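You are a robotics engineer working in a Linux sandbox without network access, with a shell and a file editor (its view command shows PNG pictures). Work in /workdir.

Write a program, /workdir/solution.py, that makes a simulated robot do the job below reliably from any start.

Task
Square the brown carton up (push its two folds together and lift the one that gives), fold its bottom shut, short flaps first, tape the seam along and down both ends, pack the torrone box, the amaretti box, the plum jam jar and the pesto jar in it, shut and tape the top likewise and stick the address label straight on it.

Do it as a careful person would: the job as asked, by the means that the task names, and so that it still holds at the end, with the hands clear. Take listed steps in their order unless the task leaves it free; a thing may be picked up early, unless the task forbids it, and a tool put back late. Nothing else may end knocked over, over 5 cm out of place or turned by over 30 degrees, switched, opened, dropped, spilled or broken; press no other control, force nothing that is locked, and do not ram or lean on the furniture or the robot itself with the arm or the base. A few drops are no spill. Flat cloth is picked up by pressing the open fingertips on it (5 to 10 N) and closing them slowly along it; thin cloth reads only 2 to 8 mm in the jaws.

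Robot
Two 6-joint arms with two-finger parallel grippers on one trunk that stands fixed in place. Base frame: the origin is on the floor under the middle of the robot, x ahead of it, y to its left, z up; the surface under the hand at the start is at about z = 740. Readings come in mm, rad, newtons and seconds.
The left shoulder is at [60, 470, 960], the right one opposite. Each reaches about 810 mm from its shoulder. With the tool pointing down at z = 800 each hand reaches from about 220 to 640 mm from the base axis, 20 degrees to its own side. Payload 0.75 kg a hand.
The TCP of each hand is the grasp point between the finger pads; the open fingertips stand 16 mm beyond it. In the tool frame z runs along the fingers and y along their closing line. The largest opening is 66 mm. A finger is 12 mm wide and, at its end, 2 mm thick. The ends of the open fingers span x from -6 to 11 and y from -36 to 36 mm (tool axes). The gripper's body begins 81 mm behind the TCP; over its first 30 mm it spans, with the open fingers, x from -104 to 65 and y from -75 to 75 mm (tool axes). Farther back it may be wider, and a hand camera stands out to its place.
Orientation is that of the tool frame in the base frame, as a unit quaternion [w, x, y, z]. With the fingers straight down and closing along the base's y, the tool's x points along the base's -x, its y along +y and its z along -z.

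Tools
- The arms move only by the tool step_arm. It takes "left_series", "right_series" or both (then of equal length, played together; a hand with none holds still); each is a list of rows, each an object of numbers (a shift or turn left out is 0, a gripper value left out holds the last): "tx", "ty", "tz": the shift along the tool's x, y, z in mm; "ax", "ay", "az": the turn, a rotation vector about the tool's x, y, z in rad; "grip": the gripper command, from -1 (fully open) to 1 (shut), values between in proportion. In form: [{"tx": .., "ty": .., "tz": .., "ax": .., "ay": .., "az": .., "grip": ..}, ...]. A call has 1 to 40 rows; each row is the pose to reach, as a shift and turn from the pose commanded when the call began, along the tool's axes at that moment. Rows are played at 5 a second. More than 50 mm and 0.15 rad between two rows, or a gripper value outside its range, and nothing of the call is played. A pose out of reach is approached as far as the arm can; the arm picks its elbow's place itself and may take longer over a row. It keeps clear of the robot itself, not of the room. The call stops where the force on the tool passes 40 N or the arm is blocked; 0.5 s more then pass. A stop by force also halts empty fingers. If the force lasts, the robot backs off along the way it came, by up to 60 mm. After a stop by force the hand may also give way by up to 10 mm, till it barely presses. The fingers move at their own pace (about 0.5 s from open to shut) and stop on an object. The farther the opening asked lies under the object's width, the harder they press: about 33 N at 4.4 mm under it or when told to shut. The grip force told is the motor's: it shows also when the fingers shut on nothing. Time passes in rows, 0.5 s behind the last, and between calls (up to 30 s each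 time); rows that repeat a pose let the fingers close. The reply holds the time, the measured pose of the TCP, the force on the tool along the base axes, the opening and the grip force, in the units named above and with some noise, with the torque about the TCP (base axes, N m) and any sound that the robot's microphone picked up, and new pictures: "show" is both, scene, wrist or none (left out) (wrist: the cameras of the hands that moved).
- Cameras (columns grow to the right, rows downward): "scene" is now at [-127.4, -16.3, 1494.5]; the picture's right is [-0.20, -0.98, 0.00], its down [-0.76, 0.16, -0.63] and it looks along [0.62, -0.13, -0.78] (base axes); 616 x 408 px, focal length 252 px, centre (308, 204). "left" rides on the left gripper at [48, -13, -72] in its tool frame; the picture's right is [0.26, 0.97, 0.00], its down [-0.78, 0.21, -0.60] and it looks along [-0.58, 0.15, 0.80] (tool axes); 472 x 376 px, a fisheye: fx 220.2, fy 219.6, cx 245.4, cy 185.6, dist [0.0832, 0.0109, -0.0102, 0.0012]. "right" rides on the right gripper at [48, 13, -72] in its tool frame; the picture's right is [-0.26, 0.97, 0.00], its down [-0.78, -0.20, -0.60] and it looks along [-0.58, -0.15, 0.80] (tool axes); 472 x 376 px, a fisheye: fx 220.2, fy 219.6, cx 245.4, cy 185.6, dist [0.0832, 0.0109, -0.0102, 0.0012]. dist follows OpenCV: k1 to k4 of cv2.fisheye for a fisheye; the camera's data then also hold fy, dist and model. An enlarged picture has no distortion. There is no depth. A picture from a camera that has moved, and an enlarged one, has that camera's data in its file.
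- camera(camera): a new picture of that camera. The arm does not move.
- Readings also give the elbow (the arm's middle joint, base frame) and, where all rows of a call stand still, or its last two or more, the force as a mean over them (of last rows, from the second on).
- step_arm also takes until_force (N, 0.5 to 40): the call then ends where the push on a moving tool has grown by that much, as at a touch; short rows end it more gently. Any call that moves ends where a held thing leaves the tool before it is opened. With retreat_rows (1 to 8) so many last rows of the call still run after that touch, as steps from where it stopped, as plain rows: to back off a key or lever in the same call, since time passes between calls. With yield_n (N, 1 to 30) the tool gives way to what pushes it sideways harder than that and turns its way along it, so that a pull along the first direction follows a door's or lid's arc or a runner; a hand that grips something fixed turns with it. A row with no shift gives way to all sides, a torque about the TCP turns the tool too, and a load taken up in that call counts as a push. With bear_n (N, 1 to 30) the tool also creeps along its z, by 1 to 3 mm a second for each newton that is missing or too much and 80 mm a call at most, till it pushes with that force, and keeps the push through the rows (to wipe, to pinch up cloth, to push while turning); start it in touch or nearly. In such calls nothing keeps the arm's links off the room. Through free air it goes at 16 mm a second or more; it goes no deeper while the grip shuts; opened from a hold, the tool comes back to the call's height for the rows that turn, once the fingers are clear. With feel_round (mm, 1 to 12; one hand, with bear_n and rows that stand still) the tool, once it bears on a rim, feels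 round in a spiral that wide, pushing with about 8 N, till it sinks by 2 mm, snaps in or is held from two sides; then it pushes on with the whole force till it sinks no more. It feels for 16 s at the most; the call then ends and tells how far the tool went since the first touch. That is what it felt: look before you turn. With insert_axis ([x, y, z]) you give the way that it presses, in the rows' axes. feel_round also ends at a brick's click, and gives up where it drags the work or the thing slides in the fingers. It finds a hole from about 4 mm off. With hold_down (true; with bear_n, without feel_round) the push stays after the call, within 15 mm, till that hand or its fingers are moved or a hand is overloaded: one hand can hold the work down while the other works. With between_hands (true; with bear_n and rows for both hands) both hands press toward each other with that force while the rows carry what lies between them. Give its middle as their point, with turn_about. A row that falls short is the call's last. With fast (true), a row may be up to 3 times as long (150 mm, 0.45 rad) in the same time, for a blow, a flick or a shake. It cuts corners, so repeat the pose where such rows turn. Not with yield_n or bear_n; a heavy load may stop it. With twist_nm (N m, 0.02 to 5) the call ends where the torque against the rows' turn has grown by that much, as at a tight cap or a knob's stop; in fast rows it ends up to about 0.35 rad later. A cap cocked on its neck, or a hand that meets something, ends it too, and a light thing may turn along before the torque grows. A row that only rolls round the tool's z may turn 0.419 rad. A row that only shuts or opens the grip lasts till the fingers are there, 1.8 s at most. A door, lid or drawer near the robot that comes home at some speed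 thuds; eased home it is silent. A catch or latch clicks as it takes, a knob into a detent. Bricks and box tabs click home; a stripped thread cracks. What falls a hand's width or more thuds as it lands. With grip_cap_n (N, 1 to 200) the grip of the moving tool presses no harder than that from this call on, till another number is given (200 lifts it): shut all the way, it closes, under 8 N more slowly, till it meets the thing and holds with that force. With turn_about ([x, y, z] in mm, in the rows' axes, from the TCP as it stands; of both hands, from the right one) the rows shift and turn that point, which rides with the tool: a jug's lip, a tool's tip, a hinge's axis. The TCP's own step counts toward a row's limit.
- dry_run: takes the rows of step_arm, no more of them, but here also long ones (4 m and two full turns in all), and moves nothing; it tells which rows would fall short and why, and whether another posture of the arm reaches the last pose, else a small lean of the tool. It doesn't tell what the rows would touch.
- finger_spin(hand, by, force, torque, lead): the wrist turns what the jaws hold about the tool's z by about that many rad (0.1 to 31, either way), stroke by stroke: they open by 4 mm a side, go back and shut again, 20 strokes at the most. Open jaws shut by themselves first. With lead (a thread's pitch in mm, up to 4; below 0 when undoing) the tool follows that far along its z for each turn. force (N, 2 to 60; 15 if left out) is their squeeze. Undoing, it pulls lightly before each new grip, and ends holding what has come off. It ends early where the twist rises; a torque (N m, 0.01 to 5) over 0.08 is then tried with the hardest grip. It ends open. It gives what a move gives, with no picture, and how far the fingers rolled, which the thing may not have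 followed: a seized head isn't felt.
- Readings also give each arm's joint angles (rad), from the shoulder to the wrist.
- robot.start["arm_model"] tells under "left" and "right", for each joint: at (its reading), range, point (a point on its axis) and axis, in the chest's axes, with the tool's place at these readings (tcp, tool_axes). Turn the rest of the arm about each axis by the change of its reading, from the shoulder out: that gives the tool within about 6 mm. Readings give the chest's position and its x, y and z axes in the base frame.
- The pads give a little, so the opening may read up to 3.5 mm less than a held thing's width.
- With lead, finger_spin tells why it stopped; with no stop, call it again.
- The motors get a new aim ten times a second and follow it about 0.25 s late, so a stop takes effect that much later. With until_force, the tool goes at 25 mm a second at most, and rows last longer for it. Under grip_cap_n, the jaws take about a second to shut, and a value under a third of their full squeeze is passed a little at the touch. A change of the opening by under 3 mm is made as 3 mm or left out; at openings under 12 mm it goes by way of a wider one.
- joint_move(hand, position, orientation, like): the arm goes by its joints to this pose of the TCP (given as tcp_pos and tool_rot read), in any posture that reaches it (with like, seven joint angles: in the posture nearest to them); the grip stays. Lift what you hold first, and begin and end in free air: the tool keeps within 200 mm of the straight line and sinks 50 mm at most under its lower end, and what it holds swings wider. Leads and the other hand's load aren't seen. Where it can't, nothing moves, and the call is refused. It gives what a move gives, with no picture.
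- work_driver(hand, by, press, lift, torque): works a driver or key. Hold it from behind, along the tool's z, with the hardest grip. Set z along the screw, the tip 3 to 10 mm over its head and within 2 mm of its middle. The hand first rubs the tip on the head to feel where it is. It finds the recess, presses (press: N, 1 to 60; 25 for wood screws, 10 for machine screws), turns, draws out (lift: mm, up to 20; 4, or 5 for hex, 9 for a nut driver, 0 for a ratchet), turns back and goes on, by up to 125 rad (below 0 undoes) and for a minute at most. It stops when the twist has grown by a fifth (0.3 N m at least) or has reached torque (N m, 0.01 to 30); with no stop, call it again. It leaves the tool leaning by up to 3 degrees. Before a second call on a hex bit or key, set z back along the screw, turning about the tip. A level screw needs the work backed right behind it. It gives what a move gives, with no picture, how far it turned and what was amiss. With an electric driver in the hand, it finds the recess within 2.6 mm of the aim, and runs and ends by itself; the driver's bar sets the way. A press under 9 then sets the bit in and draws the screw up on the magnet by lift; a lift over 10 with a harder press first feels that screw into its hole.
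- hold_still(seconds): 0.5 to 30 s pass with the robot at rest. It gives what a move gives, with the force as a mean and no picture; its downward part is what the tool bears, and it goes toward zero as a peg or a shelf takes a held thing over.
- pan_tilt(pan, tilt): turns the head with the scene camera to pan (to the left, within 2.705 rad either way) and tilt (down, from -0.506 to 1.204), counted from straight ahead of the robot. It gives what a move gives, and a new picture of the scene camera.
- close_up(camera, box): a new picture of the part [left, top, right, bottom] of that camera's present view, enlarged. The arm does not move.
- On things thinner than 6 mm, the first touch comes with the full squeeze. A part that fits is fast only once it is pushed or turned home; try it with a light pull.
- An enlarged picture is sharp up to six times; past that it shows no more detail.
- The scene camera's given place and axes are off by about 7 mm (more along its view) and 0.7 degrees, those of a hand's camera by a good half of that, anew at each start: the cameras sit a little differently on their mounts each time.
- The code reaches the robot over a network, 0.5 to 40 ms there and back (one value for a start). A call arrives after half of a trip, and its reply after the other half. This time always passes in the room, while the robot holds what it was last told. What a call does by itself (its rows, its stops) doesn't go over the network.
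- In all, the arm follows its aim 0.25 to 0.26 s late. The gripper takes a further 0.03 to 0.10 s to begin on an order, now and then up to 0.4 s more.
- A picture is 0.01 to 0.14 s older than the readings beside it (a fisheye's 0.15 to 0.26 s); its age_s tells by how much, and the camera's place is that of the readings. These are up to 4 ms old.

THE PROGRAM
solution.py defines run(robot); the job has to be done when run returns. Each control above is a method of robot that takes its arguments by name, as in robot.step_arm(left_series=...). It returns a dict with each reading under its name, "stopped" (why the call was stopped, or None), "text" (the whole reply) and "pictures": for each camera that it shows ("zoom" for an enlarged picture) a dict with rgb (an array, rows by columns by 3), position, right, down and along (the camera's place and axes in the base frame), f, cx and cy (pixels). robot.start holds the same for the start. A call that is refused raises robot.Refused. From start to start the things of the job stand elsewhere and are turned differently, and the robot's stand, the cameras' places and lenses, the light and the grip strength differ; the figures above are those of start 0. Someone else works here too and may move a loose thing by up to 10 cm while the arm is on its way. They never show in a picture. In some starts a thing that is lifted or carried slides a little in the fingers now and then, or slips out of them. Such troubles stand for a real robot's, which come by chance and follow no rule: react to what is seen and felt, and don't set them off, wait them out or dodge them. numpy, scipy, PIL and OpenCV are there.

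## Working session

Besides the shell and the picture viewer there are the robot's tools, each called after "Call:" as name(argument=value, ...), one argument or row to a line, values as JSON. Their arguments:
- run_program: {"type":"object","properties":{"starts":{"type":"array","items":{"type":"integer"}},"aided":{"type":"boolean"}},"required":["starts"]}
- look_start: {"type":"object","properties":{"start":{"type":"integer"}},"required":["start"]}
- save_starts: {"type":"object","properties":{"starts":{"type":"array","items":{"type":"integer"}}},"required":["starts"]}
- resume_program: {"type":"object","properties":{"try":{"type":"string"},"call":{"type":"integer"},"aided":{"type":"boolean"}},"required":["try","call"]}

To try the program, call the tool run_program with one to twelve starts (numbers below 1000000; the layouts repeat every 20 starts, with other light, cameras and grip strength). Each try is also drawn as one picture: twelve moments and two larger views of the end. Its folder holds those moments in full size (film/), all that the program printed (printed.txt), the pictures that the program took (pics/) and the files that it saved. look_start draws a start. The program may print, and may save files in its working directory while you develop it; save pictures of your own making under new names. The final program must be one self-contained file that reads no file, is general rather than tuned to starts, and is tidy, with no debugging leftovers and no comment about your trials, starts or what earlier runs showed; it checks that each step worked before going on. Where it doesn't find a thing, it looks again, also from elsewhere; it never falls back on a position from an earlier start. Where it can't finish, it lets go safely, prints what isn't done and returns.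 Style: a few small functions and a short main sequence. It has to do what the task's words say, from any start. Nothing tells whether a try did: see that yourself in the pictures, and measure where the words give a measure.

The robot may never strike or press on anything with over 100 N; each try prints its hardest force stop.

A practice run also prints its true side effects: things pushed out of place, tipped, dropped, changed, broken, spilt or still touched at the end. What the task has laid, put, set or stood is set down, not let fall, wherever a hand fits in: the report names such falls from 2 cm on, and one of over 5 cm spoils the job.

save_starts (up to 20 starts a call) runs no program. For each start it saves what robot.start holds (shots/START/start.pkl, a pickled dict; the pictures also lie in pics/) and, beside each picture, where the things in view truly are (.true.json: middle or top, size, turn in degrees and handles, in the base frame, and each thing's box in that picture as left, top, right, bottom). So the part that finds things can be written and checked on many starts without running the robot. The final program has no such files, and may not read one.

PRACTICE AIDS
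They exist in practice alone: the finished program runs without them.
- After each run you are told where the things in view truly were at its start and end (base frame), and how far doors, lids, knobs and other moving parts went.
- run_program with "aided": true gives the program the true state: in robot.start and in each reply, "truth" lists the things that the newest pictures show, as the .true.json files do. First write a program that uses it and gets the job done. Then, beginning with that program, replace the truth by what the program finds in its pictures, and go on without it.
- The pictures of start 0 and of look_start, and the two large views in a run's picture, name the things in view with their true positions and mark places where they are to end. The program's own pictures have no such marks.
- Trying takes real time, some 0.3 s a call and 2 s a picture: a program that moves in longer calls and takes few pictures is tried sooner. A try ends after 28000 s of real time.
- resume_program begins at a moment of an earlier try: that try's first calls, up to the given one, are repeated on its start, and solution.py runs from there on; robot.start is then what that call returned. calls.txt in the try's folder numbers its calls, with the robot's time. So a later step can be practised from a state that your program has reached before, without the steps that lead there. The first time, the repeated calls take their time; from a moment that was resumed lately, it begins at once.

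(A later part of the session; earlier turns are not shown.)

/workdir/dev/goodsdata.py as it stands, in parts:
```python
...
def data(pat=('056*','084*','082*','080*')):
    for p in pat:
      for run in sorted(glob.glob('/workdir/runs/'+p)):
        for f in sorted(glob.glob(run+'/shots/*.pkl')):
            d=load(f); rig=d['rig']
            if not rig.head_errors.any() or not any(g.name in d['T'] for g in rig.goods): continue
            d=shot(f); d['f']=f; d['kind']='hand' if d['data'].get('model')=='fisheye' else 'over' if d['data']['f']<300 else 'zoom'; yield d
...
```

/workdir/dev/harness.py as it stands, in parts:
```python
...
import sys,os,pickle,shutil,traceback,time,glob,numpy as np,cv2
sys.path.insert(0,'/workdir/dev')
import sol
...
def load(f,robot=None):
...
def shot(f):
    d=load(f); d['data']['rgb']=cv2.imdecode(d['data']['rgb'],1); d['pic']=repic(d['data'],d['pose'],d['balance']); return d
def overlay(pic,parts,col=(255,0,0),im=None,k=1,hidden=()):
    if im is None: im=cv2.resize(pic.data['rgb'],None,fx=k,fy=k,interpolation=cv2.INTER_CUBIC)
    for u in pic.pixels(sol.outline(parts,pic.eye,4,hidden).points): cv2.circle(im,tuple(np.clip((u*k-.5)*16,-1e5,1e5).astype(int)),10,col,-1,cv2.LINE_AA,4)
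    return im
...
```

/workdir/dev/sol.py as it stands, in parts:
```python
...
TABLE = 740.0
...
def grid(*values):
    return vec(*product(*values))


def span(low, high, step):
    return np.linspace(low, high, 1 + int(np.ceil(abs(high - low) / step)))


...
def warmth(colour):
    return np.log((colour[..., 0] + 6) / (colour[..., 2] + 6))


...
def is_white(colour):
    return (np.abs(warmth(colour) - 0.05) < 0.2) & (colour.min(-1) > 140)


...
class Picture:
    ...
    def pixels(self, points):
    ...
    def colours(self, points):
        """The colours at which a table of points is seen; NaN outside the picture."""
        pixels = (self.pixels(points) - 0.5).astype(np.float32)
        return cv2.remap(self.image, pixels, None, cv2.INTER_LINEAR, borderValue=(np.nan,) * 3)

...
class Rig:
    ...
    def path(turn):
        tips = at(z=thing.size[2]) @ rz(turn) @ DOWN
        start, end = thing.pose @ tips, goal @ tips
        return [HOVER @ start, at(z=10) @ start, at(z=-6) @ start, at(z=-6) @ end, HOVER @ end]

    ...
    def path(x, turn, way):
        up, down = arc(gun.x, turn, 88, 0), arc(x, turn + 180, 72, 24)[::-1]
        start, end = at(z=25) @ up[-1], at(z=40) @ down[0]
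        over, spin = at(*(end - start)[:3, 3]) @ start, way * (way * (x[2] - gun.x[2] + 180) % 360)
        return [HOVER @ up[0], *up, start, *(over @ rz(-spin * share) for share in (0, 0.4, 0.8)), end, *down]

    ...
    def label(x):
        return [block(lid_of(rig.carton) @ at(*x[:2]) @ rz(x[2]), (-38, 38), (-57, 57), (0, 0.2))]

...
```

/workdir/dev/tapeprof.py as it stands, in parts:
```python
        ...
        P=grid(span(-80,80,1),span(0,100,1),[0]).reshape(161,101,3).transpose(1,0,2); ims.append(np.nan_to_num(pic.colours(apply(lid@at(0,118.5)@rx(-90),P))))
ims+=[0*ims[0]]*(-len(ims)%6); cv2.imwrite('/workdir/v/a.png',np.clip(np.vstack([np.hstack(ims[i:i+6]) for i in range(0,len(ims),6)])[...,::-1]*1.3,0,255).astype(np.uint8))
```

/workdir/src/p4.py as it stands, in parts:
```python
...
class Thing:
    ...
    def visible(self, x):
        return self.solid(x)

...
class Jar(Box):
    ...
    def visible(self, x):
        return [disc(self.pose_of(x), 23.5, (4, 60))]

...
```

Call:
run_program(
  starts=[1,3,6,9,12,16],
  aided=true,
)

```text
start 1: the program ran to its end; ended at 114 s after 119 calls; force stops 0; side effects: gift nougat is still touched; picture: runs/091_start1/film.png
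truly, at the start (base frame, mm): brown carton middle [468.0, -93.0, 742.0], turned -92.0 degrees; torrone box middle [485.0, 149.0, 755.0], turned 35.0 degrees; brown carton inside top [419.0, -91.0, 823.0], turned -92.0 degrees; amaretti box middle [477.0, 274.0, 758.0], turned -5.0 degrees; plum jam jar middle [339.0, 110.0, 770.0], turned -73.0 degrees; pesto jar middle [298.0, 189.0, 770.0], turned -90.0 degrees; address label middle [620.0, 188.0, 815.0], turned -74.0 degrees; brown carton left bottom flap middle [377.0, -54.0, 748.0], turned to 0.0 degrees (shut 90.0, open 0.0); brown carton front bottom flap middle [372.0, -89.0, 742.0], turned to 0.0 degrees (shut 90.0, open 0.0); brown carton back bottom flap middle [365.0, -248.0, 751.0], turned to 0.0 degrees (shut 90.0, open 0.0); brown carton left wall middle [470.0, -58.0, 748.0], turned to 2.0 degrees (shut 90.0, open 0.0); label feeder middle [645.0, 195.0, 777.0], turned -74.0 degrees; brown carton back wall middle [461.0, -253.0, 751.0], turned to 178.0 degrees (shut 90.0, open 0.0); brown carton left top flap middle [562.0, -62.0, 748.0], turned to 0.0 degrees (shut 90.0, open 0.0); brown carton front top flap middle [565.0, -97.0, 742.0], turned to 0.0 degrees (shut 90.0, open 0.0); brown carton back top flap middle [558.0, -257.0, 751.0], turned to 0.0 degrees (shut 90.0, open 0.0)
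truly, at the end (base frame, mm): torrone box middle [486.0, 147.0, 755.0], turned 35.0 degrees; brown carton inside top [419.0, -91.0, 823.0], turned -92.0 degrees; amaretti box middle [477.0, 274.0, 758.0], turned -5.0 degrees; plum jam jar middle [339.0, 110.0, 770.0], turned -73.0 degrees; pesto jar middle [298.0, 189.0, 770.0], turned -90.0 degrees; address label middle [620.0, 188.0, 815.0], turned -74.0 degrees; label feeder middle [645.0, 195.0, 777.0], turned -74.0 degrees; brown carton left top flap middle [562.0, -62.0, 748.0], turned to 0.0 degrees (shut 90.0, open 0.0); brown carton left wall middle [470.0, -58.0, 748.0], turned to 2.0 degrees (shut 90.0, open 0.0); brown carton front top flap middle [565.0, -97.0, 742.0], turned to 0.0 degrees (shut 90.0, open 0.0); brown carton left bottom flap middle [377.0, -54.0, 748.0], turned to 0.0 degrees (shut 90.0, open 0.0); brown carton front bottom flap middle [372.0, -89.0, 742.0], turned to 0.0 degrees (shut 90.0, open 0.0); red tape gun middle [553.0, -468.0, 769.0], turned 11.0 degrees; brown carton right bottom flap middle [368.0, -284.0, 745.0], turned to -0.0 degrees (shut 90.0, open 0.0); brown carton right wall middle [460.0, -288.0, 745.0], turned to 2.0 degrees (shut 90.0, open 0.0); brown carton back bottom flap middle [365.0, -248.0, 751.0], turned to 0.0 degrees (shut 90.0, open 0.0)
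truly, parts that move: brown carton left bottom flap turns from 90 (shut) to 0 (open) degrees: 0 at the start, 0 to 0 on the way, 0 at the end; brown carton front bottom flap turns from 90 (shut) to 0 (open) degrees: 0 at the start, 0 to 0 on the way, 0 at the end; brown carton back bottom flap turns from 90 (shut) to 0 (open) degrees: 0 at the start, 0 to 0 on the way, 0 at the end; brown carton left wall turns from 90 (shut) to 0 (open) degrees: 2 at the start, 2 to 2 on the way, 2 at the end; brown carton back wall turns from 90 (shut) to 0 (open) degrees: 178 at the start, 178 to 178 on the way, 178 at the end; brown carton left top flap turns from 90 (shut) to 0 (open) degrees: 0 at the start, 0 to 0 on the way, 0 at the end; brown carton front top flap turns from 90 (shut) to 0 (open) degrees: 0 at the start, 0 to 0 on the way, 0 at the end; brown carton back top flap turns from 90 (shut) to 0 (open) degrees: 0 at the start, 0 to 0 on the way, 0 at the end

start 3: the program ran to its end; ended at 115 s after 125 calls; force stops 0; side effects: gift nougat is still touched; picture: runs/091_start3/film.png
truly, at the start (base frame, mm): brown carton middle [383.0, -190.0, 742.0], turned -107.0 degrees; torrone box middle [313.0, 33.0, 755.0], turned 51.0 degrees; brown carton inside top [336.0, -176.0, 823.0], turned -107.0 degrees; amaretti box middle [447.0, 56.0, 758.0], turned -80.0 degrees; plum jam jar middle [270.0, 156.0, 770.0], turned 31.0 degrees; pesto jar middle [434.0, 205.0, 770.0], turned 59.0 degrees; address label middle [558.0, 45.0, 815.0], turned -97.0 degrees; brown carton left bottom flap middle [305.0, -130.0, 748.0], turned to 0.0 degrees (shut 90.0, open 0.0); brown carton left wall middle [393.0, -156.0, 748.0], turned to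 2.0 degrees (shut 90.0, open 0.0); brown carton front bottom flap middle [291.0, -162.0, 742.0], turned to 0.0 degrees (shut 90.0, open 0.0); brown carton left top flap middle [482.0, -183.0, 748.0], turned to 0.0 degrees (shut 90.0, open 0.0); brown carton front top flap middle [475.0, -218.0, 742.0], turned to 0.0 degrees (shut 90.0, open 0.0); brown carton back bottom flap middle [244.0, -315.0, 751.0], turned to 0.0 degrees (shut 90.0, open 0.0); brown carton back wall middle [337.0, -343.0, 751.0], turned to 178.0 degrees (shut 90.0, open 0.0); label feeder middle [584.0, 42.0, 777.0], turned -97.0 degrees; brown carton back top flap middle [429.0, -371.0, 751.0], turned to 0.0 degrees (shut 90.0, open 0.0)
truly, at the end (base frame, mm): torrone box middle [315.0, 32.0, 758.0], turned 51.0 degrees; brown carton inside top [336.0, -176.0, 823.0], turned -107.0 degrees; amaretti box middle [447.0, 56.0, 758.0], turned -80.0 degrees; plum jam jar middle [270.0, 156.0, 770.0], turned 31.0 degrees; pesto jar middle [434.0, 205.0, 770.0], turned 59.0 degrees; address label middle [558.0, 45.0, 815.0], turned -97.0 degrees; label feeder middle [584.0, 42.0, 777.0], turned -97.0 degrees; brown carton left wall middle [393.0, -156.0, 748.0], turned to 2.0 degrees (shut 90.0, open 0.0); brown carton left top flap middle [482.0, -183.0, 748.0], turned to 0.0 degrees (shut 90.0, open 0.0); brown carton left bottom flap middle [305.0, -130.0, 748.0], turned to 0.0 degrees (shut 90.0, open 0.0); brown carton front top flap middle [475.0, -218.0, 742.0], turned to 0.0 degrees (shut 90.0, open 0.0); red tape gun middle [442.0, -546.0, 769.0], turned -2.0 degrees; brown carton front bottom flap middle [291.0, -162.0, 742.0], turned to 0.0 degrees (shut 90.0, open 0.0); brown carton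 back top flap middle [429.0, -371.0, 751.0], turned to 0.0 degrees (shut 90.0, open 0.0); brown carton back wall middle [337.0, -343.0, 751.0], turned to 178.0 degrees (shut 90.0, open 0.0); leaflet middle [764.0, -135.0, 873.0], turned -90.0 degrees
truly, parts that move: brown carton left bottom flap turns from 90 (shut) to 0 (open) degrees: 0 at the start, 0 to 0 on the way, 0 at the end; brown carton left wall turns from 90 (shut) to 0 (open) degrees: 2 at the start, 2 to 2 on the way, 2 at the end; brown carton front bottom flap turns from 90 (shut) to 0 (open) degrees: 0 at the start, 0 to 0 on the way, 0 at the end; brown carton left top flap turns from 90 (shut) to 0 (open) degrees: 0 at the start, 0 to 0 on the way, 0 at the end; brown carton front top flap turns from 90 (shut) to 0 (open) degrees: 0 at the start, 0 to 0 on the way, 0 at the end; brown carton back bottom flap turns from 90 (shut) to 0 (open) degrees: 0 at the start, 0 to 0 on the way, 0 at the end; brown carton back wall turns from 90 (shut) to 0 (open) degrees: 178 at the start, 178 to 178 on the way, 178 at the end; brown carton back top flap turns from 90 (shut) to 0 (open) degrees: 0 at the start, 0 to 0 on the way, 0 at the end

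start 6: the program ran to its end; ended at 117 s after 124 calls; force stops 0; side effects: gift label is still touched; picture: runs/091_start6/film.png
truly, at the start (base frame, mm): brown carton middle [372.0, -134.0, 742.0], turned -99.0 degrees; torrone box middle [318.0, 86.0, 755.0], turned -98.0 degrees; brown carton inside top [323.0, -126.0, 823.0], turned -99.0 degrees; amaretti box middle [368.0, 254.0, 758.0], turned 61.0 degrees; plum jam jar middle [399.0, 83.0, 770.0], turned -1.0 degrees; pesto jar middle [232.0, 165.0, 770.0], turned -177.0 degrees; address label middle [506.0, 173.0, 815.0], turned -90.0 degrees; brown carton left wall middle [377.0, -99.0, 748.0], turned to 2.0 degrees (shut 90.0, open 0.0); brown carton left bottom flap middle [286.0, -85.0, 748.0], turned to 0.0 degrees (shut 90.0, open 0.0); brown carton front bottom flap middle [277.0, -119.0, 742.0], turned to 0.0 degrees (shut 90.0, open 0.0); brown carton left top flap middle [469.0, -113.0, 748.0], turned to 0.0 degrees (shut 90.0, open 0.0); label feeder middle [532.0, 173.0, 777.0], turned -90.0 degrees; brown carton front top flap middle [467.0, -148.0, 742.0], turned to 0.0 degrees (shut 90.0, open 0.0); brown carton back wall middle [348.0, -292.0, 751.0], turned to 178.0 degrees (shut 90.0, open 0.0); brown carton back bottom flap middle [253.0, -277.0, 751.0], turned to 0.0 degrees (shut 90.0, open 0.0); brown carton back top flap middle [443.0, -306.0, 751.0], turned to 0.0 degrees (shut 90.0, open 0.0)
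truly, at the end (base frame, mm): torrone box middle [318.0, 86.0, 755.0], turned -98.0 degrees; brown carton inside top [323.0, -126.0, 823.0], turned -99.0 degrees; amaretti box middle [368.0, 254.0, 758.0], turned 61.0 degrees; plum jam jar middle [399.0, 83.0, 770.0], turned -1.0 degrees; pesto jar middle [232.0, 165.0, 770.0], turned -177.0 degrees; address label middle [470.0, 172.0, 956.0], turned -91.0 degrees; label feeder middle [532.0, 173.0, 777.0], turned -90.0 degrees; red tape gun middle [443.0, -499.0, 769.0], turned 7.0 degrees; brown carton right wall middle [342.0, -327.0, 745.0], turned to 2.0 degrees (shut 90.0, open 0.0); brown carton back top flap middle [443.0, -306.0, 751.0], turned to 0.0 degrees (shut 90.0, open 0.0); brown carton back wall middle [348.0, -292.0, 751.0], turned to 178.0 degrees (shut 90.0, open 0.0); brown carton left wall middle [377.0, -99.0, 748.0], turned to 2.0 degrees (shut 90.0, open 0.0); brown carton right bottom flap middle [251.0, -312.0, 745.0], turned to -0.0 degrees (shut 90.0, open 0.0); brown carton left bottom flap middle [286.0, -85.0, 748.0], turned to 0.0 degrees (shut 90.0, open 0.0); brown carton left top flap middle [469.0, -113.0, 748.0], turned to 0.0 degrees (shut 90.0, open 0.0); brown carton back bottom flap middle [253.0, -277.0, 751.0], turned to 0.0 degrees (shut 90.0, open 0.0)
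truly, parts that move: brown carton left wall turns from 90 (shut) to 0 (open) degrees: 2 at the start, 2 to 2 on the way, 2 at the end; brown carton left bottom flap turns from 90 (shut) to 0 (open) degrees: 0 at the start, 0 to 0 on the way, 0 at the end; brown carton front bottom flap turns from 90 (shut) to 0 (open) degrees: 0 at the start, 0 to 0 on the way, 0 at the end; brown carton left top flap turns from 90 (shut) to 0 (open) degrees: 0 at the start, 0 to 0 on the way, 0 at the end; brown carton front top flap turns from 90 (shut) to 0 (open) degrees: 0 at the start, 0 to 0 on the way, 0 at the end; brown carton back wall turns from 90 (shut) to 0 (open) degrees: 178 at the start, 178 to 178 on the way, 178 at the end; brown carton back bottom flap turns from 90 (shut) to 0 (open) degrees: 0 at the start, 0 to 0 on the way, 0 at the end; brown carton back top flap turns from 90 (shut) to 0 (open) degrees: 0 at the start, 0 to 0 on the way, 0 at the end

start 9: the program ran to its end; ended at 126 s after 129 calls; force stops 0; side effects: gift label is still touched; picture: runs/091_start9/film.png
truly, at the start (base frame, mm): brown carton middle [459.0, -55.0, 742.0], turned -91.0 degrees; torrone box middle [362.0, 163.0, 755.0], turned -100.0 degrees; brown carton inside top [409.0, -54.0, 823.0], turned -91.0 degrees; amaretti box middle [469.0, 149.0, 758.0], turned -90.0 degrees; plum jam jar middle [280.0, 98.0, 770.0], turned 72.0 degrees; pesto jar middle [276.0, 253.0, 770.0], turned -102.0 degrees; address label middle [601.0, 145.0, 815.0], turned -63.0 degrees; brown carton front bottom flap middle [362.0, -53.0, 742.0], turned to 0.0 degrees (shut 90.0, open 0.0); brown carton left bottom flap middle [367.0, -18.0, 748.0], turned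 to 0.0 degrees (shut 90.0, open 0.0); brown carton back bottom flap middle [360.0, -213.0, 751.0], turned to 0.0 degrees (shut 90.0, open 0.0); brown carton left wall middle [459.0, -20.0, 748.0], turned to 2.0 degrees (shut 90.0, open 0.0); brown carton back wall middle [456.0, -215.0, 751.0], turned to 178.0 degrees (shut 90.0, open 0.0); brown carton left top flap middle [552.0, -21.0, 748.0], turned to 0.0 degrees (shut 90.0, open 0.0); brown carton front top flap middle [555.0, -57.0, 742.0], turned to 0.0 degrees (shut 90.0, open 0.0); label feeder middle [624.0, 157.0, 777.0], turned -63.0 degrees; brown carton back top flap middle [552.0, -217.0, 751.0], turned to 0.0 degrees (shut 90.0, open 0.0)
truly, at the end (base frame, mm): brown carton middle [459.0, -55.0, 742.0], turned -91.0 degrees; torrone box middle [362.0, 163.0, 755.0], turned -100.0 degrees; brown carton inside top [409.0, -54.0, 823.0], turned -91.0 degrees; amaretti box middle [469.0, 149.0, 758.0], turned -90.0 degrees; plum jam jar middle [280.0, 98.0, 770.0], turned 72.0 degrees; pesto jar middle [276.0, 253.0, 770.0], turned -102.0 degrees; address label middle [567.0, 129.0, 959.0], turned -62.0 degrees; label feeder middle [624.0, 157.0, 777.0], turned -63.0 degrees; brown carton left top flap middle [552.0, -21.0, 748.0], turned to 0.0 degrees (shut 90.0, open 0.0); brown carton left wall middle [459.0, -20.0, 748.0], turned to 2.0 degrees (shut 90.0, open 0.0); red tape gun middle [443.0, -488.0, 769.0], turned 33.0 degrees; brown carton front top flap middle [555.0, -57.0, 742.0], turned to 0.0 degrees (shut 90.0, open 0.0); brown carton left bottom flap middle [367.0, -18.0, 748.0], turned to 0.0 degrees (shut 90.0, open 0.0); brown carton front bottom flap middle [362.0, -53.0, 742.0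], turned to 0.0 degrees (shut 90.0, open 0.0); brown carton right bottom flap middle [363.0, -249.0, 745.0], turned to -0.0 degrees (shut 90.0, open 0.0); brown carton right wall middle [455.0, -250.0, 745.0], turned to 2.0 degrees (shut 90.0, open 0.0)
truly, parts that move: brown carton front bottom flap turns from 90 (shut) to 0 (open) degrees: 0 at the start, 0 to 0 on the way, 0 at the end; brown carton left bottom flap turns from 90 (shut) to 0 (open) degrees: 0 at the start, 0 to 0 on the way, 0 at the end; brown carton back bottom flap turns from 90 (shut) to 0 (open) degrees: 0 at the start, 0 to 0 on the way, 0 at the end; brown carton left wall turns from 90 (shut) to 0 (open) degrees: 2 at the start, 2 to 2 on the way, 2 at the end; brown carton back wall turns from 90 (shut) to 0 (open) degrees: 178 at the start, 178 to 178 on the way, 178 at the end; brown carton left top flap turns from 90 (shut) to 0 (open) degrees: 0 at the start, 0 to 0 on the way, 0 at the end; brown carton front top flap turns from 90 (shut) to 0 (open) degrees: 0 at the start, 0 to 0 on the way, 0 at the end; brown carton back top flap turns from 90 (shut) to 0 (open) degrees: 0 at the start, 0 to 0 on the way, 0 at the end

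start 12: the program ran to its end; ended at 125 s after 126 calls; force stops 0; side effects: gift nougat is still touched; picture: runs/091_start12/film.png
truly, at the start (base frame, mm): brown carton middle [422.0, -136.0, 742.0], turned -68.0 degrees; torrone box middle [420.0, 95.0, 755.0], turned -84.0 degrees; brown carton inside top [376.0, -154.0, 823.0], turned -68.0 degrees; amaretti box middle [507.0, 107.0, 758.0], turned -74.0 degrees; plum jam jar middle [306.0, 66.0, 770.0], turned -82.0 degrees; pesto jar middle [366.0, 247.0, 770.0], turned -75.0 degrees; address label middle [626.0, 69.0, 815.0], turned -89.0 degrees; brown carton left bottom flap middle [323.0, -138.0, 748.0], turned to 0.0 degrees (shut 90.0, open 0.0); brown carton front bottom flap middle [333.0, -172.0, 742.0], turned to 0.0 degrees (shut 90.0, open 0.0); brown carton left wall middle [409.0, -103.0, 748.0], turned to 2.0 degrees (shut 90.0, open 0.0); brown carton back bottom flap middle [393.0, -320.0, 751.0], turned to 0.0 degrees (shut 90.0, open 0.0); brown carton left top flap middle [494.0, -68.0, 748.0], turned to 0.0 degrees (shut 90.0, open 0.0); brown carton back wall middle [483.0, -284.0, 751.0], turned to 178.0 degrees (shut 90.0, open 0.0); brown carton front top flap middle [511.0, -99.0, 742.0], turned to 0.0 degrees (shut 90.0, open 0.0); brown carton back top flap middle [572.0, -247.0, 751.0], turned to 0.0 degrees (shut 90.0, open 0.0); label feeder middle [652.0, 70.0, 777.0], turned -89.0 degrees
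truly, at the end (base frame, mm): torrone box middle [421.0, 95.0, 755.0], turned -84.0 degrees; brown carton inside top [376.0, -154.0, 823.0], turned -68.0 degrees; amaretti box middle [507.0, 107.0, 758.0], turned -74.0 degrees; plum jam jar middle [306.0, 66.0, 770.0], turned -82.0 degrees; pesto jar middle [366.0, 247.0, 770.0], turned -75.0 degrees; address label middle [626.0, 69.0, 815.0], turned -89.0 degrees; label feeder middle [652.0, 70.0, 777.0], turned -89.0 degrees; brown carton left top flap middle [494.0, -68.0, 748.0], turned to 0.0 degrees (shut 90.0, open 0.0); brown carton front top flap middle [511.0, -99.0, 742.0], turned to 0.0 degrees (shut 90.0, open 0.0); brown carton left wall middle [409.0, -103.0, 748.0], turned to 2.0 degrees (shut 90.0, open 0.0); red tape gun middle [447.0, -508.0, 769.0], turned 16.0 degrees; brown carton left bottom flap middle [323.0, -138.0, 748.0], turned to 0.0 degrees (shut 90.0, open 0.0); brown carton back top flap middle [572.0, -247.0, 751.0], turned to 0.0 degrees (shut 90.0, open 0.0); brown carton back bottom flap middle [393.0, -320.0, 751.0], turned to 0.0 degrees (shut 90.0, open 0.0); brown carton front bottom flap middle [333.0, -172.0, 742.0], turned to 0.0 degrees (shut 90.0, open 0.0); brown carton back wall middle [483.0, -284.0, 751.0], turned to 178.0 degrees (shut 90.0, open 0.0)
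truly, parts that move: brown carton left bottom flap turns from 90 (shut) to 0 (open) degrees: 0 at the start, 0 to 0 on the way, 0 at the end; brown carton front bottom flap turns from 90 (shut) to 0 (open) degrees: 0 at the start, 0 to 0 on the way, 0 at the end; brown carton left wall turns from 90 (shut) to 0 (open) degrees: 2 at the start, 2 to 2 on the way, 2 at the end; brown carton back bottom flap turns from 90 (shut) to 0 (open) degrees: 0 at the start, 0 to 0 on the way, 0 at the end; brown carton left top flap turns from 90 (shut) to 0 (open) degrees: 0 at the start, 0 to 0 on the way, 0 at the end; brown carton back wall turns from 90 (shut) to 0 (open) degrees: 178 at the start, 178 to 178 on the way, 178 at the end; brown carton front top flap turns from 90 (shut) to 0 (open) degrees: 0 at the start, 0 to 0 on the way, 0 at the end; brown carton back top flap turns from 90 (shut) to 0 (open) degrees: 0 at the start, 0 to 0 on the way, 0 at the end

start 16: the program ran to its end; ended at 110 s after 122 calls; force stops 0; side effects: gift label is still touched; picture: runs/091_start16/film.png
truly, at the start (base frame, mm): brown carton middle [302.0, -201.0, 742.0], turned -97.0 degrees; torrone box middle [310.0, 45.0, 755.0], turned -89.0 degrees; brown carton inside top [253.0, -195.0, 823.0], turned -97.0 degrees; amaretti box middle [407.0, 106.0, 758.0], turned 63.0 degrees; plum jam jar middle [231.0, 5.0, 770.0], turned -101.0 degrees; pesto jar middle [238.0, 104.0, 770.0], turned -76.0 degrees; address label middle [556.0, 41.0, 815.0], turned -79.0 degrees; brown carton left top flap middle [398.0, -177.0, 748.0], turned to 0.0 degrees (shut 90.0, open 0.0); brown carton left wall middle [306.0, -166.0, 748.0], turned to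 2.0 degrees (shut 90.0, open 0.0); brown carton front top flap middle [398.0, -213.0, 742.0], turned to 0.0 degrees (shut 90.0, open 0.0); brown carton back top flap middle [378.0, -371.0, 751.0], turned to 0.0 degrees (shut 90.0, open 0.0); brown carton left bottom flap middle [215.0, -154.0, 748.0], turned to 0.0 degrees (shut 90.0, open 0.0); brown carton back wall middle [282.0, -359.0, 751.0], turned to 178.0 degrees (shut 90.0, open 0.0); brown carton front bottom flap middle [206.0, -189.0, 742.0], turned to 0.0 degrees (shut 90.0, open 0.0); brown carton back bottom flap middle [187.0, -347.0, 751.0], turned to 0.0 degrees (shut 90.0, open 0.0); label feeder middle [581.0, 46.0, 777.0], turned -79.0 degrees
truly, at the end (base frame, mm): torrone box middle [310.0, 45.0, 755.0], turned -89.0 degrees; brown carton inside top [253.0, -195.0, 823.0], turned -97.0 degrees; amaretti box middle [407.0, 106.0, 758.0], turned 63.0 degrees; plum jam jar middle [231.0, 5.0, 770.0], turned -101.0 degrees; pesto jar middle [238.0, 104.0, 770.0], turned -76.0 degrees; address label middle [522.0, 33.0, 953.0], turned -79.0 degrees; label feeder middle [581.0, 46.0, 777.0], turned -79.0 degrees; red tape gun middle [390.0, -578.0, 769.0], turned 22.0 degrees; brown carton back top flap middle [378.0, -371.0, 751.0], turned to 0.0 degrees (shut 90.0, open 0.0); brown carton left top flap middle [398.0, -177.0, 748.0], turned to 0.0 degrees (shut 90.0, open 0.0); brown carton back wall middle [282.0, -359.0, 751.0], turned to 178.0 degrees (shut 90.0, open 0.0); brown carton left wall middle [306.0, -166.0, 748.0], turned to 2.0 degrees (shut 90.0, open 0.0); brown carton front top flap middle [398.0, -213.0, 742.0], turned to 0.0 degrees (shut 90.0, open 0.0); brown carton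 back bottom flap middle [187.0, -347.0, 751.0], turned to 0.0 degrees (shut 90.0, open 0.0); brown carton left bottom flap middle [215.0, -154.0, 748.0], turned to 0.0 degrees (shut 90.0, open 0.0); brown carton front bottom flap middle [206.0, -189.0, 742.0], turned to 0.0 degrees (shut 90.0, open 0.0)
truly, parts that move: brown carton left top flap turns from 90 (shut) to 0 (open) degrees: 0 at the start, 0 to 0 on the way, 0 at the end; brown carton left wall turns from 90 (shut) to 0 (open) degrees: 2 at the start, 2 to 2 on the way, 2 at the end; brown carton front top flap turns from 90 (shut) to 0 (open) degrees: 0 at the start, 0 to 0 on the way, 0 at the end; brown carton back top flap turns from 90 (shut) to 0 (open) degrees: 0 at the start, 0 to 0 on the way, 0 at the end; brown carton left bottom flap turns from 90 (shut) to 0 (open) degrees: 0 at the start, 0 to 0 on the way, 0 at the end; brown carton back wall turns from 90 (shut) to 0 (open) degrees: 178 at the start, 178 to 178 on the way, 178 at the end; brown carton front bottom flap turns from 90 (shut) to 0 (open) degrees: 0 at the start, 0 to 0 on the way, 0 at the end; brown carton back bottom flap turns from 90 (shut) to 0 (open) degrees: 0 at the start, 0 to 0 on the way, 0 at the end
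```

```bash
cd /workdir && for f in runs/091_start*/say.txt; do echo $f; grep "label\|FAIL\|feeder" $f | cut -c1-120; done; python3 - <<'E'
import sys,glob; sys.path.insert(0,'/workdir/dev')
from harness import *
for s in (1,3,6,9,12,16):
    for f in sorted(glob.glob(f'/workdir/runs/091_start{s}/shots/*.pkl'))[-5:]:
        d=shot(f); rig=d['rig']; p=d['pic']
        if d['camera']!='left': continue
        x=rig.label.x; pl=np.array([x[:2],rig.leaflet.x[:2]+(-30,0)])
        around = np.c_[pl, np.full(len(pl), sol.TABLE + 75)][:, None] + sol.grid(*[sol.span(-60, 60, 10)] * 2, [0])
        print(s,f[-8:],(p.colours(around).max(-1)<100).mean(1).round(2)*100)
        cv2.imwrite(f'/workdir/v/l{s}.png',overlay(p,rig.label.visible(x))[...,::-1]); break
ims=[cv2.imread(f'/workdir/v/l{s}.png') for s in (1,3,6,9,12,16)]
cv2.imwrite('/workdir/v/a.png',np.vstack([np.hstack(ims[:3]),np.hstack(ims[3:])]))
E
```

```text
runs/091_start1/say.txt
   100 head label 0.96 [625 195 16] err[5 7 0] 
   112 head label 0.96 [625 195 16] err[5 7 0] 
   117 hand label 0.97 [620 191 16] err[0 3 0] 
FAIL a hand is held up
runs/091_start12/say.txt
   107 head label 0.96 [623 67 1] err[-3 -2 -0] 
   119 head label 0.96 [623 67 1] err[-3 -2 -0] 
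   124 hand label 0.97 [622 65 1] err[-4 -4 0] 
FAIL a hand is held up
runs/091_start16/say.txt
   96 head label 0.96 [557 44 11] err[1 3 -0] 
   108 head label 0.96 [557 44 11] err[1 3 -0] 
   113 hand label 0.97 [557 39 11] err[1 -2 -0] 
feeder False
runs/091_start3/say.txt
   102 head label MISS 0.22 [545 60 36]  
   105 head label 0.96 [559 42 -7] err[1 -3 -0] 
   118 head label 0.96 [558 44 -7] err[0 -1 -0] 
   123 hand label 0.97 [556 42 -7] err[-2 -3 -0] 
FAIL a hand is held up
runs/091_start6/say.txt
   99 head label 0.96 [502 176 -0] err[-4 3 -0] 
   111 head label 0.96 [502 176 -0] err[-4 3 -0] 
   116 hand label 0.97 [500 174 -0] err[-6 1 -0] 
feeder False
runs/091_start9/say.txt
   103 head label 0.96 [598 145 27] err[-3 -0 0] 
   115 head label 0.96 [598 145 27] err[-3 -0 0] 
   120 hand label 0.97 [593 140 27] err[-8 -5 0] 
feeder False
1 0117.pkl [38.  0.]
3 0123.pkl [23.  0.]
6 0116.pkl [24.  0.]
9 0120.pkl [38.  0.]
12 0124.pkl [35.  0.]
16 0113.pkl [41.  0.]
```

View /workdir/v/a.png

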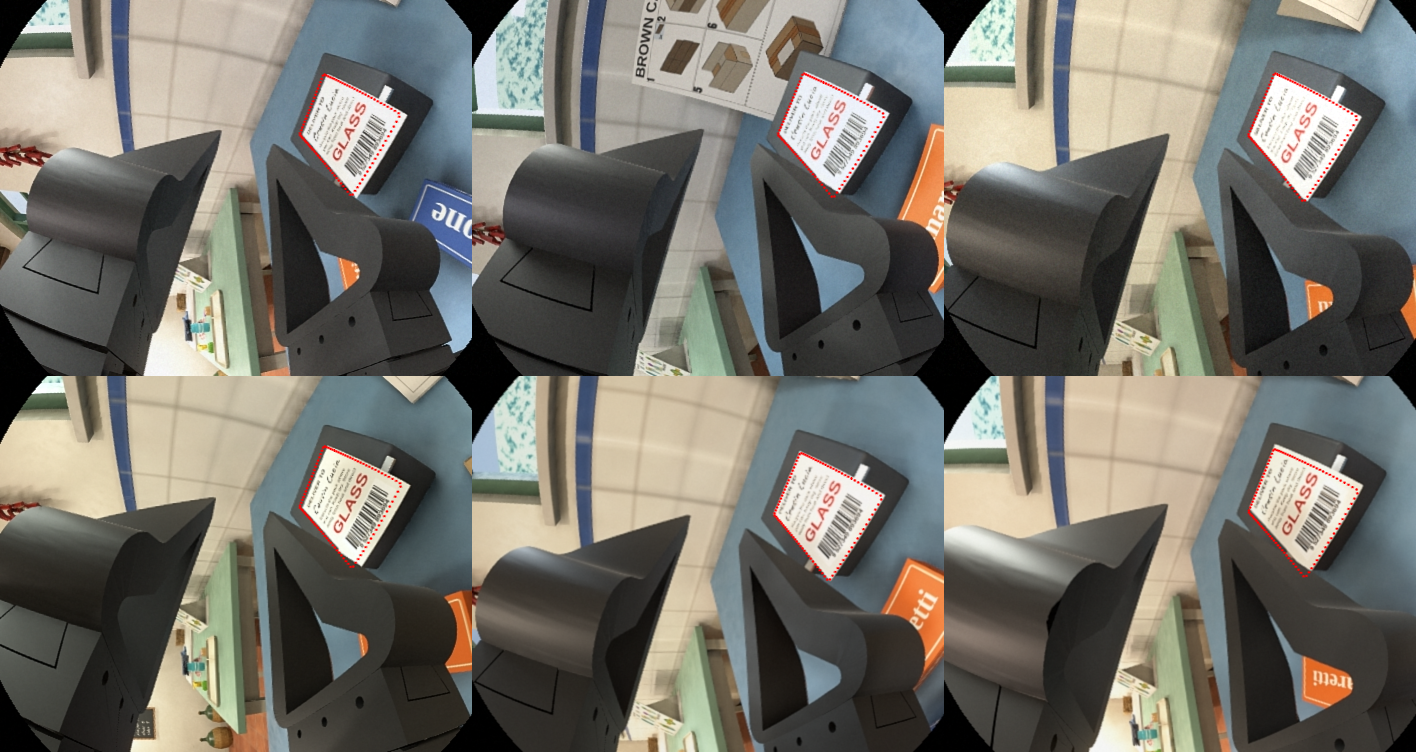

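```bash
cd /workdir && python3 - <<'E'
import sys,glob; sys.path.insert(0,'/workdir/dev')
from harness import *
from sol import *
def share(p,pl,kind):
    around = np.c_[pl, np.full(len(pl), TABLE + 75)][:, None] + grid(*[span(-60, 60, 10)] * 2, [0])
    c=p.colours(around)
    if kind==0: return (c.max(-1)<100).mean(1)
    return ((c.max(-1)<140)&(np.abs(warmth(c)+.1)<.25)).mean(1)
for run in sorted(glob.glob('runs/09[01]_start*')):
    rig=load(run+'/ck_1.pkl')['rig']; n=load(run+'/ck_1.pkl')['n']; out=[]
    for f in sorted(glob.glob(run+'/shots/*.pkl')):
        k=int(f[-8:-4])
        if not (n-22<k<=n or run[7]=='1' and k>n): continue
        d=shot(f); p=d['pic']
        if d['camera']=='scene' and abs(p.data['f']-252)>30: 
            u=p.pixels(np.array([[*rig.label.x[:2],815]]))[0]
            if not(230<u[0]<380 and 150<u[1]<260): continue
        pl=grid(span(400,720,10),span(-100,350,10)); white=is_white(p.colours(np.c_[pl,np.full(len(pl),815)][:,None]+grid(span(-30,30,10),span(-30,30,10),[0]))).mean(1)
        far=pl[(norm(pl-rig.label.x[:2],axis=1)>110)&(white>.4)]
        out.append(d['camera'][0]+str(k)+' '+'/'.join(f'{100*share(p,rig.label.x[None,:2],kd)[0]:.0f},{100*share(p,far,kd).max() if len(far) else 0:.0f}' for kd in (0,1)))
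    print(run[5:],*out[-5:],sep=' | ')
E
```

```text
090_start1 | s100 37,6/46,57 | s101 21,1/37,27 | s103 21,0/37,28 | s105 21,1/37,26 | s107 21,1/37,28
090_start11 | s95 36,0/48,0 | s96 24,0/41,0 | s98 24,0/41,0 | s100 24,0/41,0 | s102 24,0/41,0
090_start13 | s100 40,3/47,27 | s101 25,4/39,19 | s103 25,4/39,19 | s105 25,4/39,19 | s107 25,4/39,18
090_start15 | s98 34,28/47,64 | s99 15,12/43,62 | s101 15,12/43,62 | s103 15,13/43,62 | s105 15,12/43,62
090_start2 | l117 30,41/40,51 | l119 32,42/43,62 | s127 31,18/44,64 | s130 40,0/48,0 | s134 31,17/44,63
090_start5 | s98 37,40/47,40 | s99 29,28/40,46 | s101 30,28/39,44 | s103 29,28/40,44 | s105 29,28/40,45
090_start7 | s102 51,28/56,57 | s103 24,14/45,59 | s105 25,15/45,59 | s107 24,15/45,59 | s109 24,14/45,59
090_start8 | s102 5,1/11,44 | s104 5,1/23,46 | s105 6,1/18,46 | s107 6,1/17,46 | s109 6,1/17,46
091_start1 | s103 21,0/37,28 | s105 21,1/37,27 | s107 21,1/37,30 | s112 37,6/47,56 | l117 39,0/49,0
091_start12 | s110 15,0/40,5 | s112 15,0/40,5 | s114 15,0/40,6 | s119 49,5/54,14 | l124 34,20/49,2
091_start16 | s103 24,1/39,19 | s108 37,4/44,20 | l113 41,30/47,13 | s120 79,54/87,54 | l122 83,0/91,0
091_start3 | s109 9,14/36,22 | s111 9,14/35,22 | s113 9,14/35,24 | s118 36,37/43,24 | l123 21,25/42,58
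091_start6 | s99 43,21/53,57 | s111 44,21/53,57 | l116 24,1/46,22 | s122 83,46/95,49 | l124 53,4/92,37
091_start9 | s110 30,9/44,56 | s115 41,20/49,62 | l120 38,0/45,0 | s127 78,51/96,74 | l129 85,0/93,0
```

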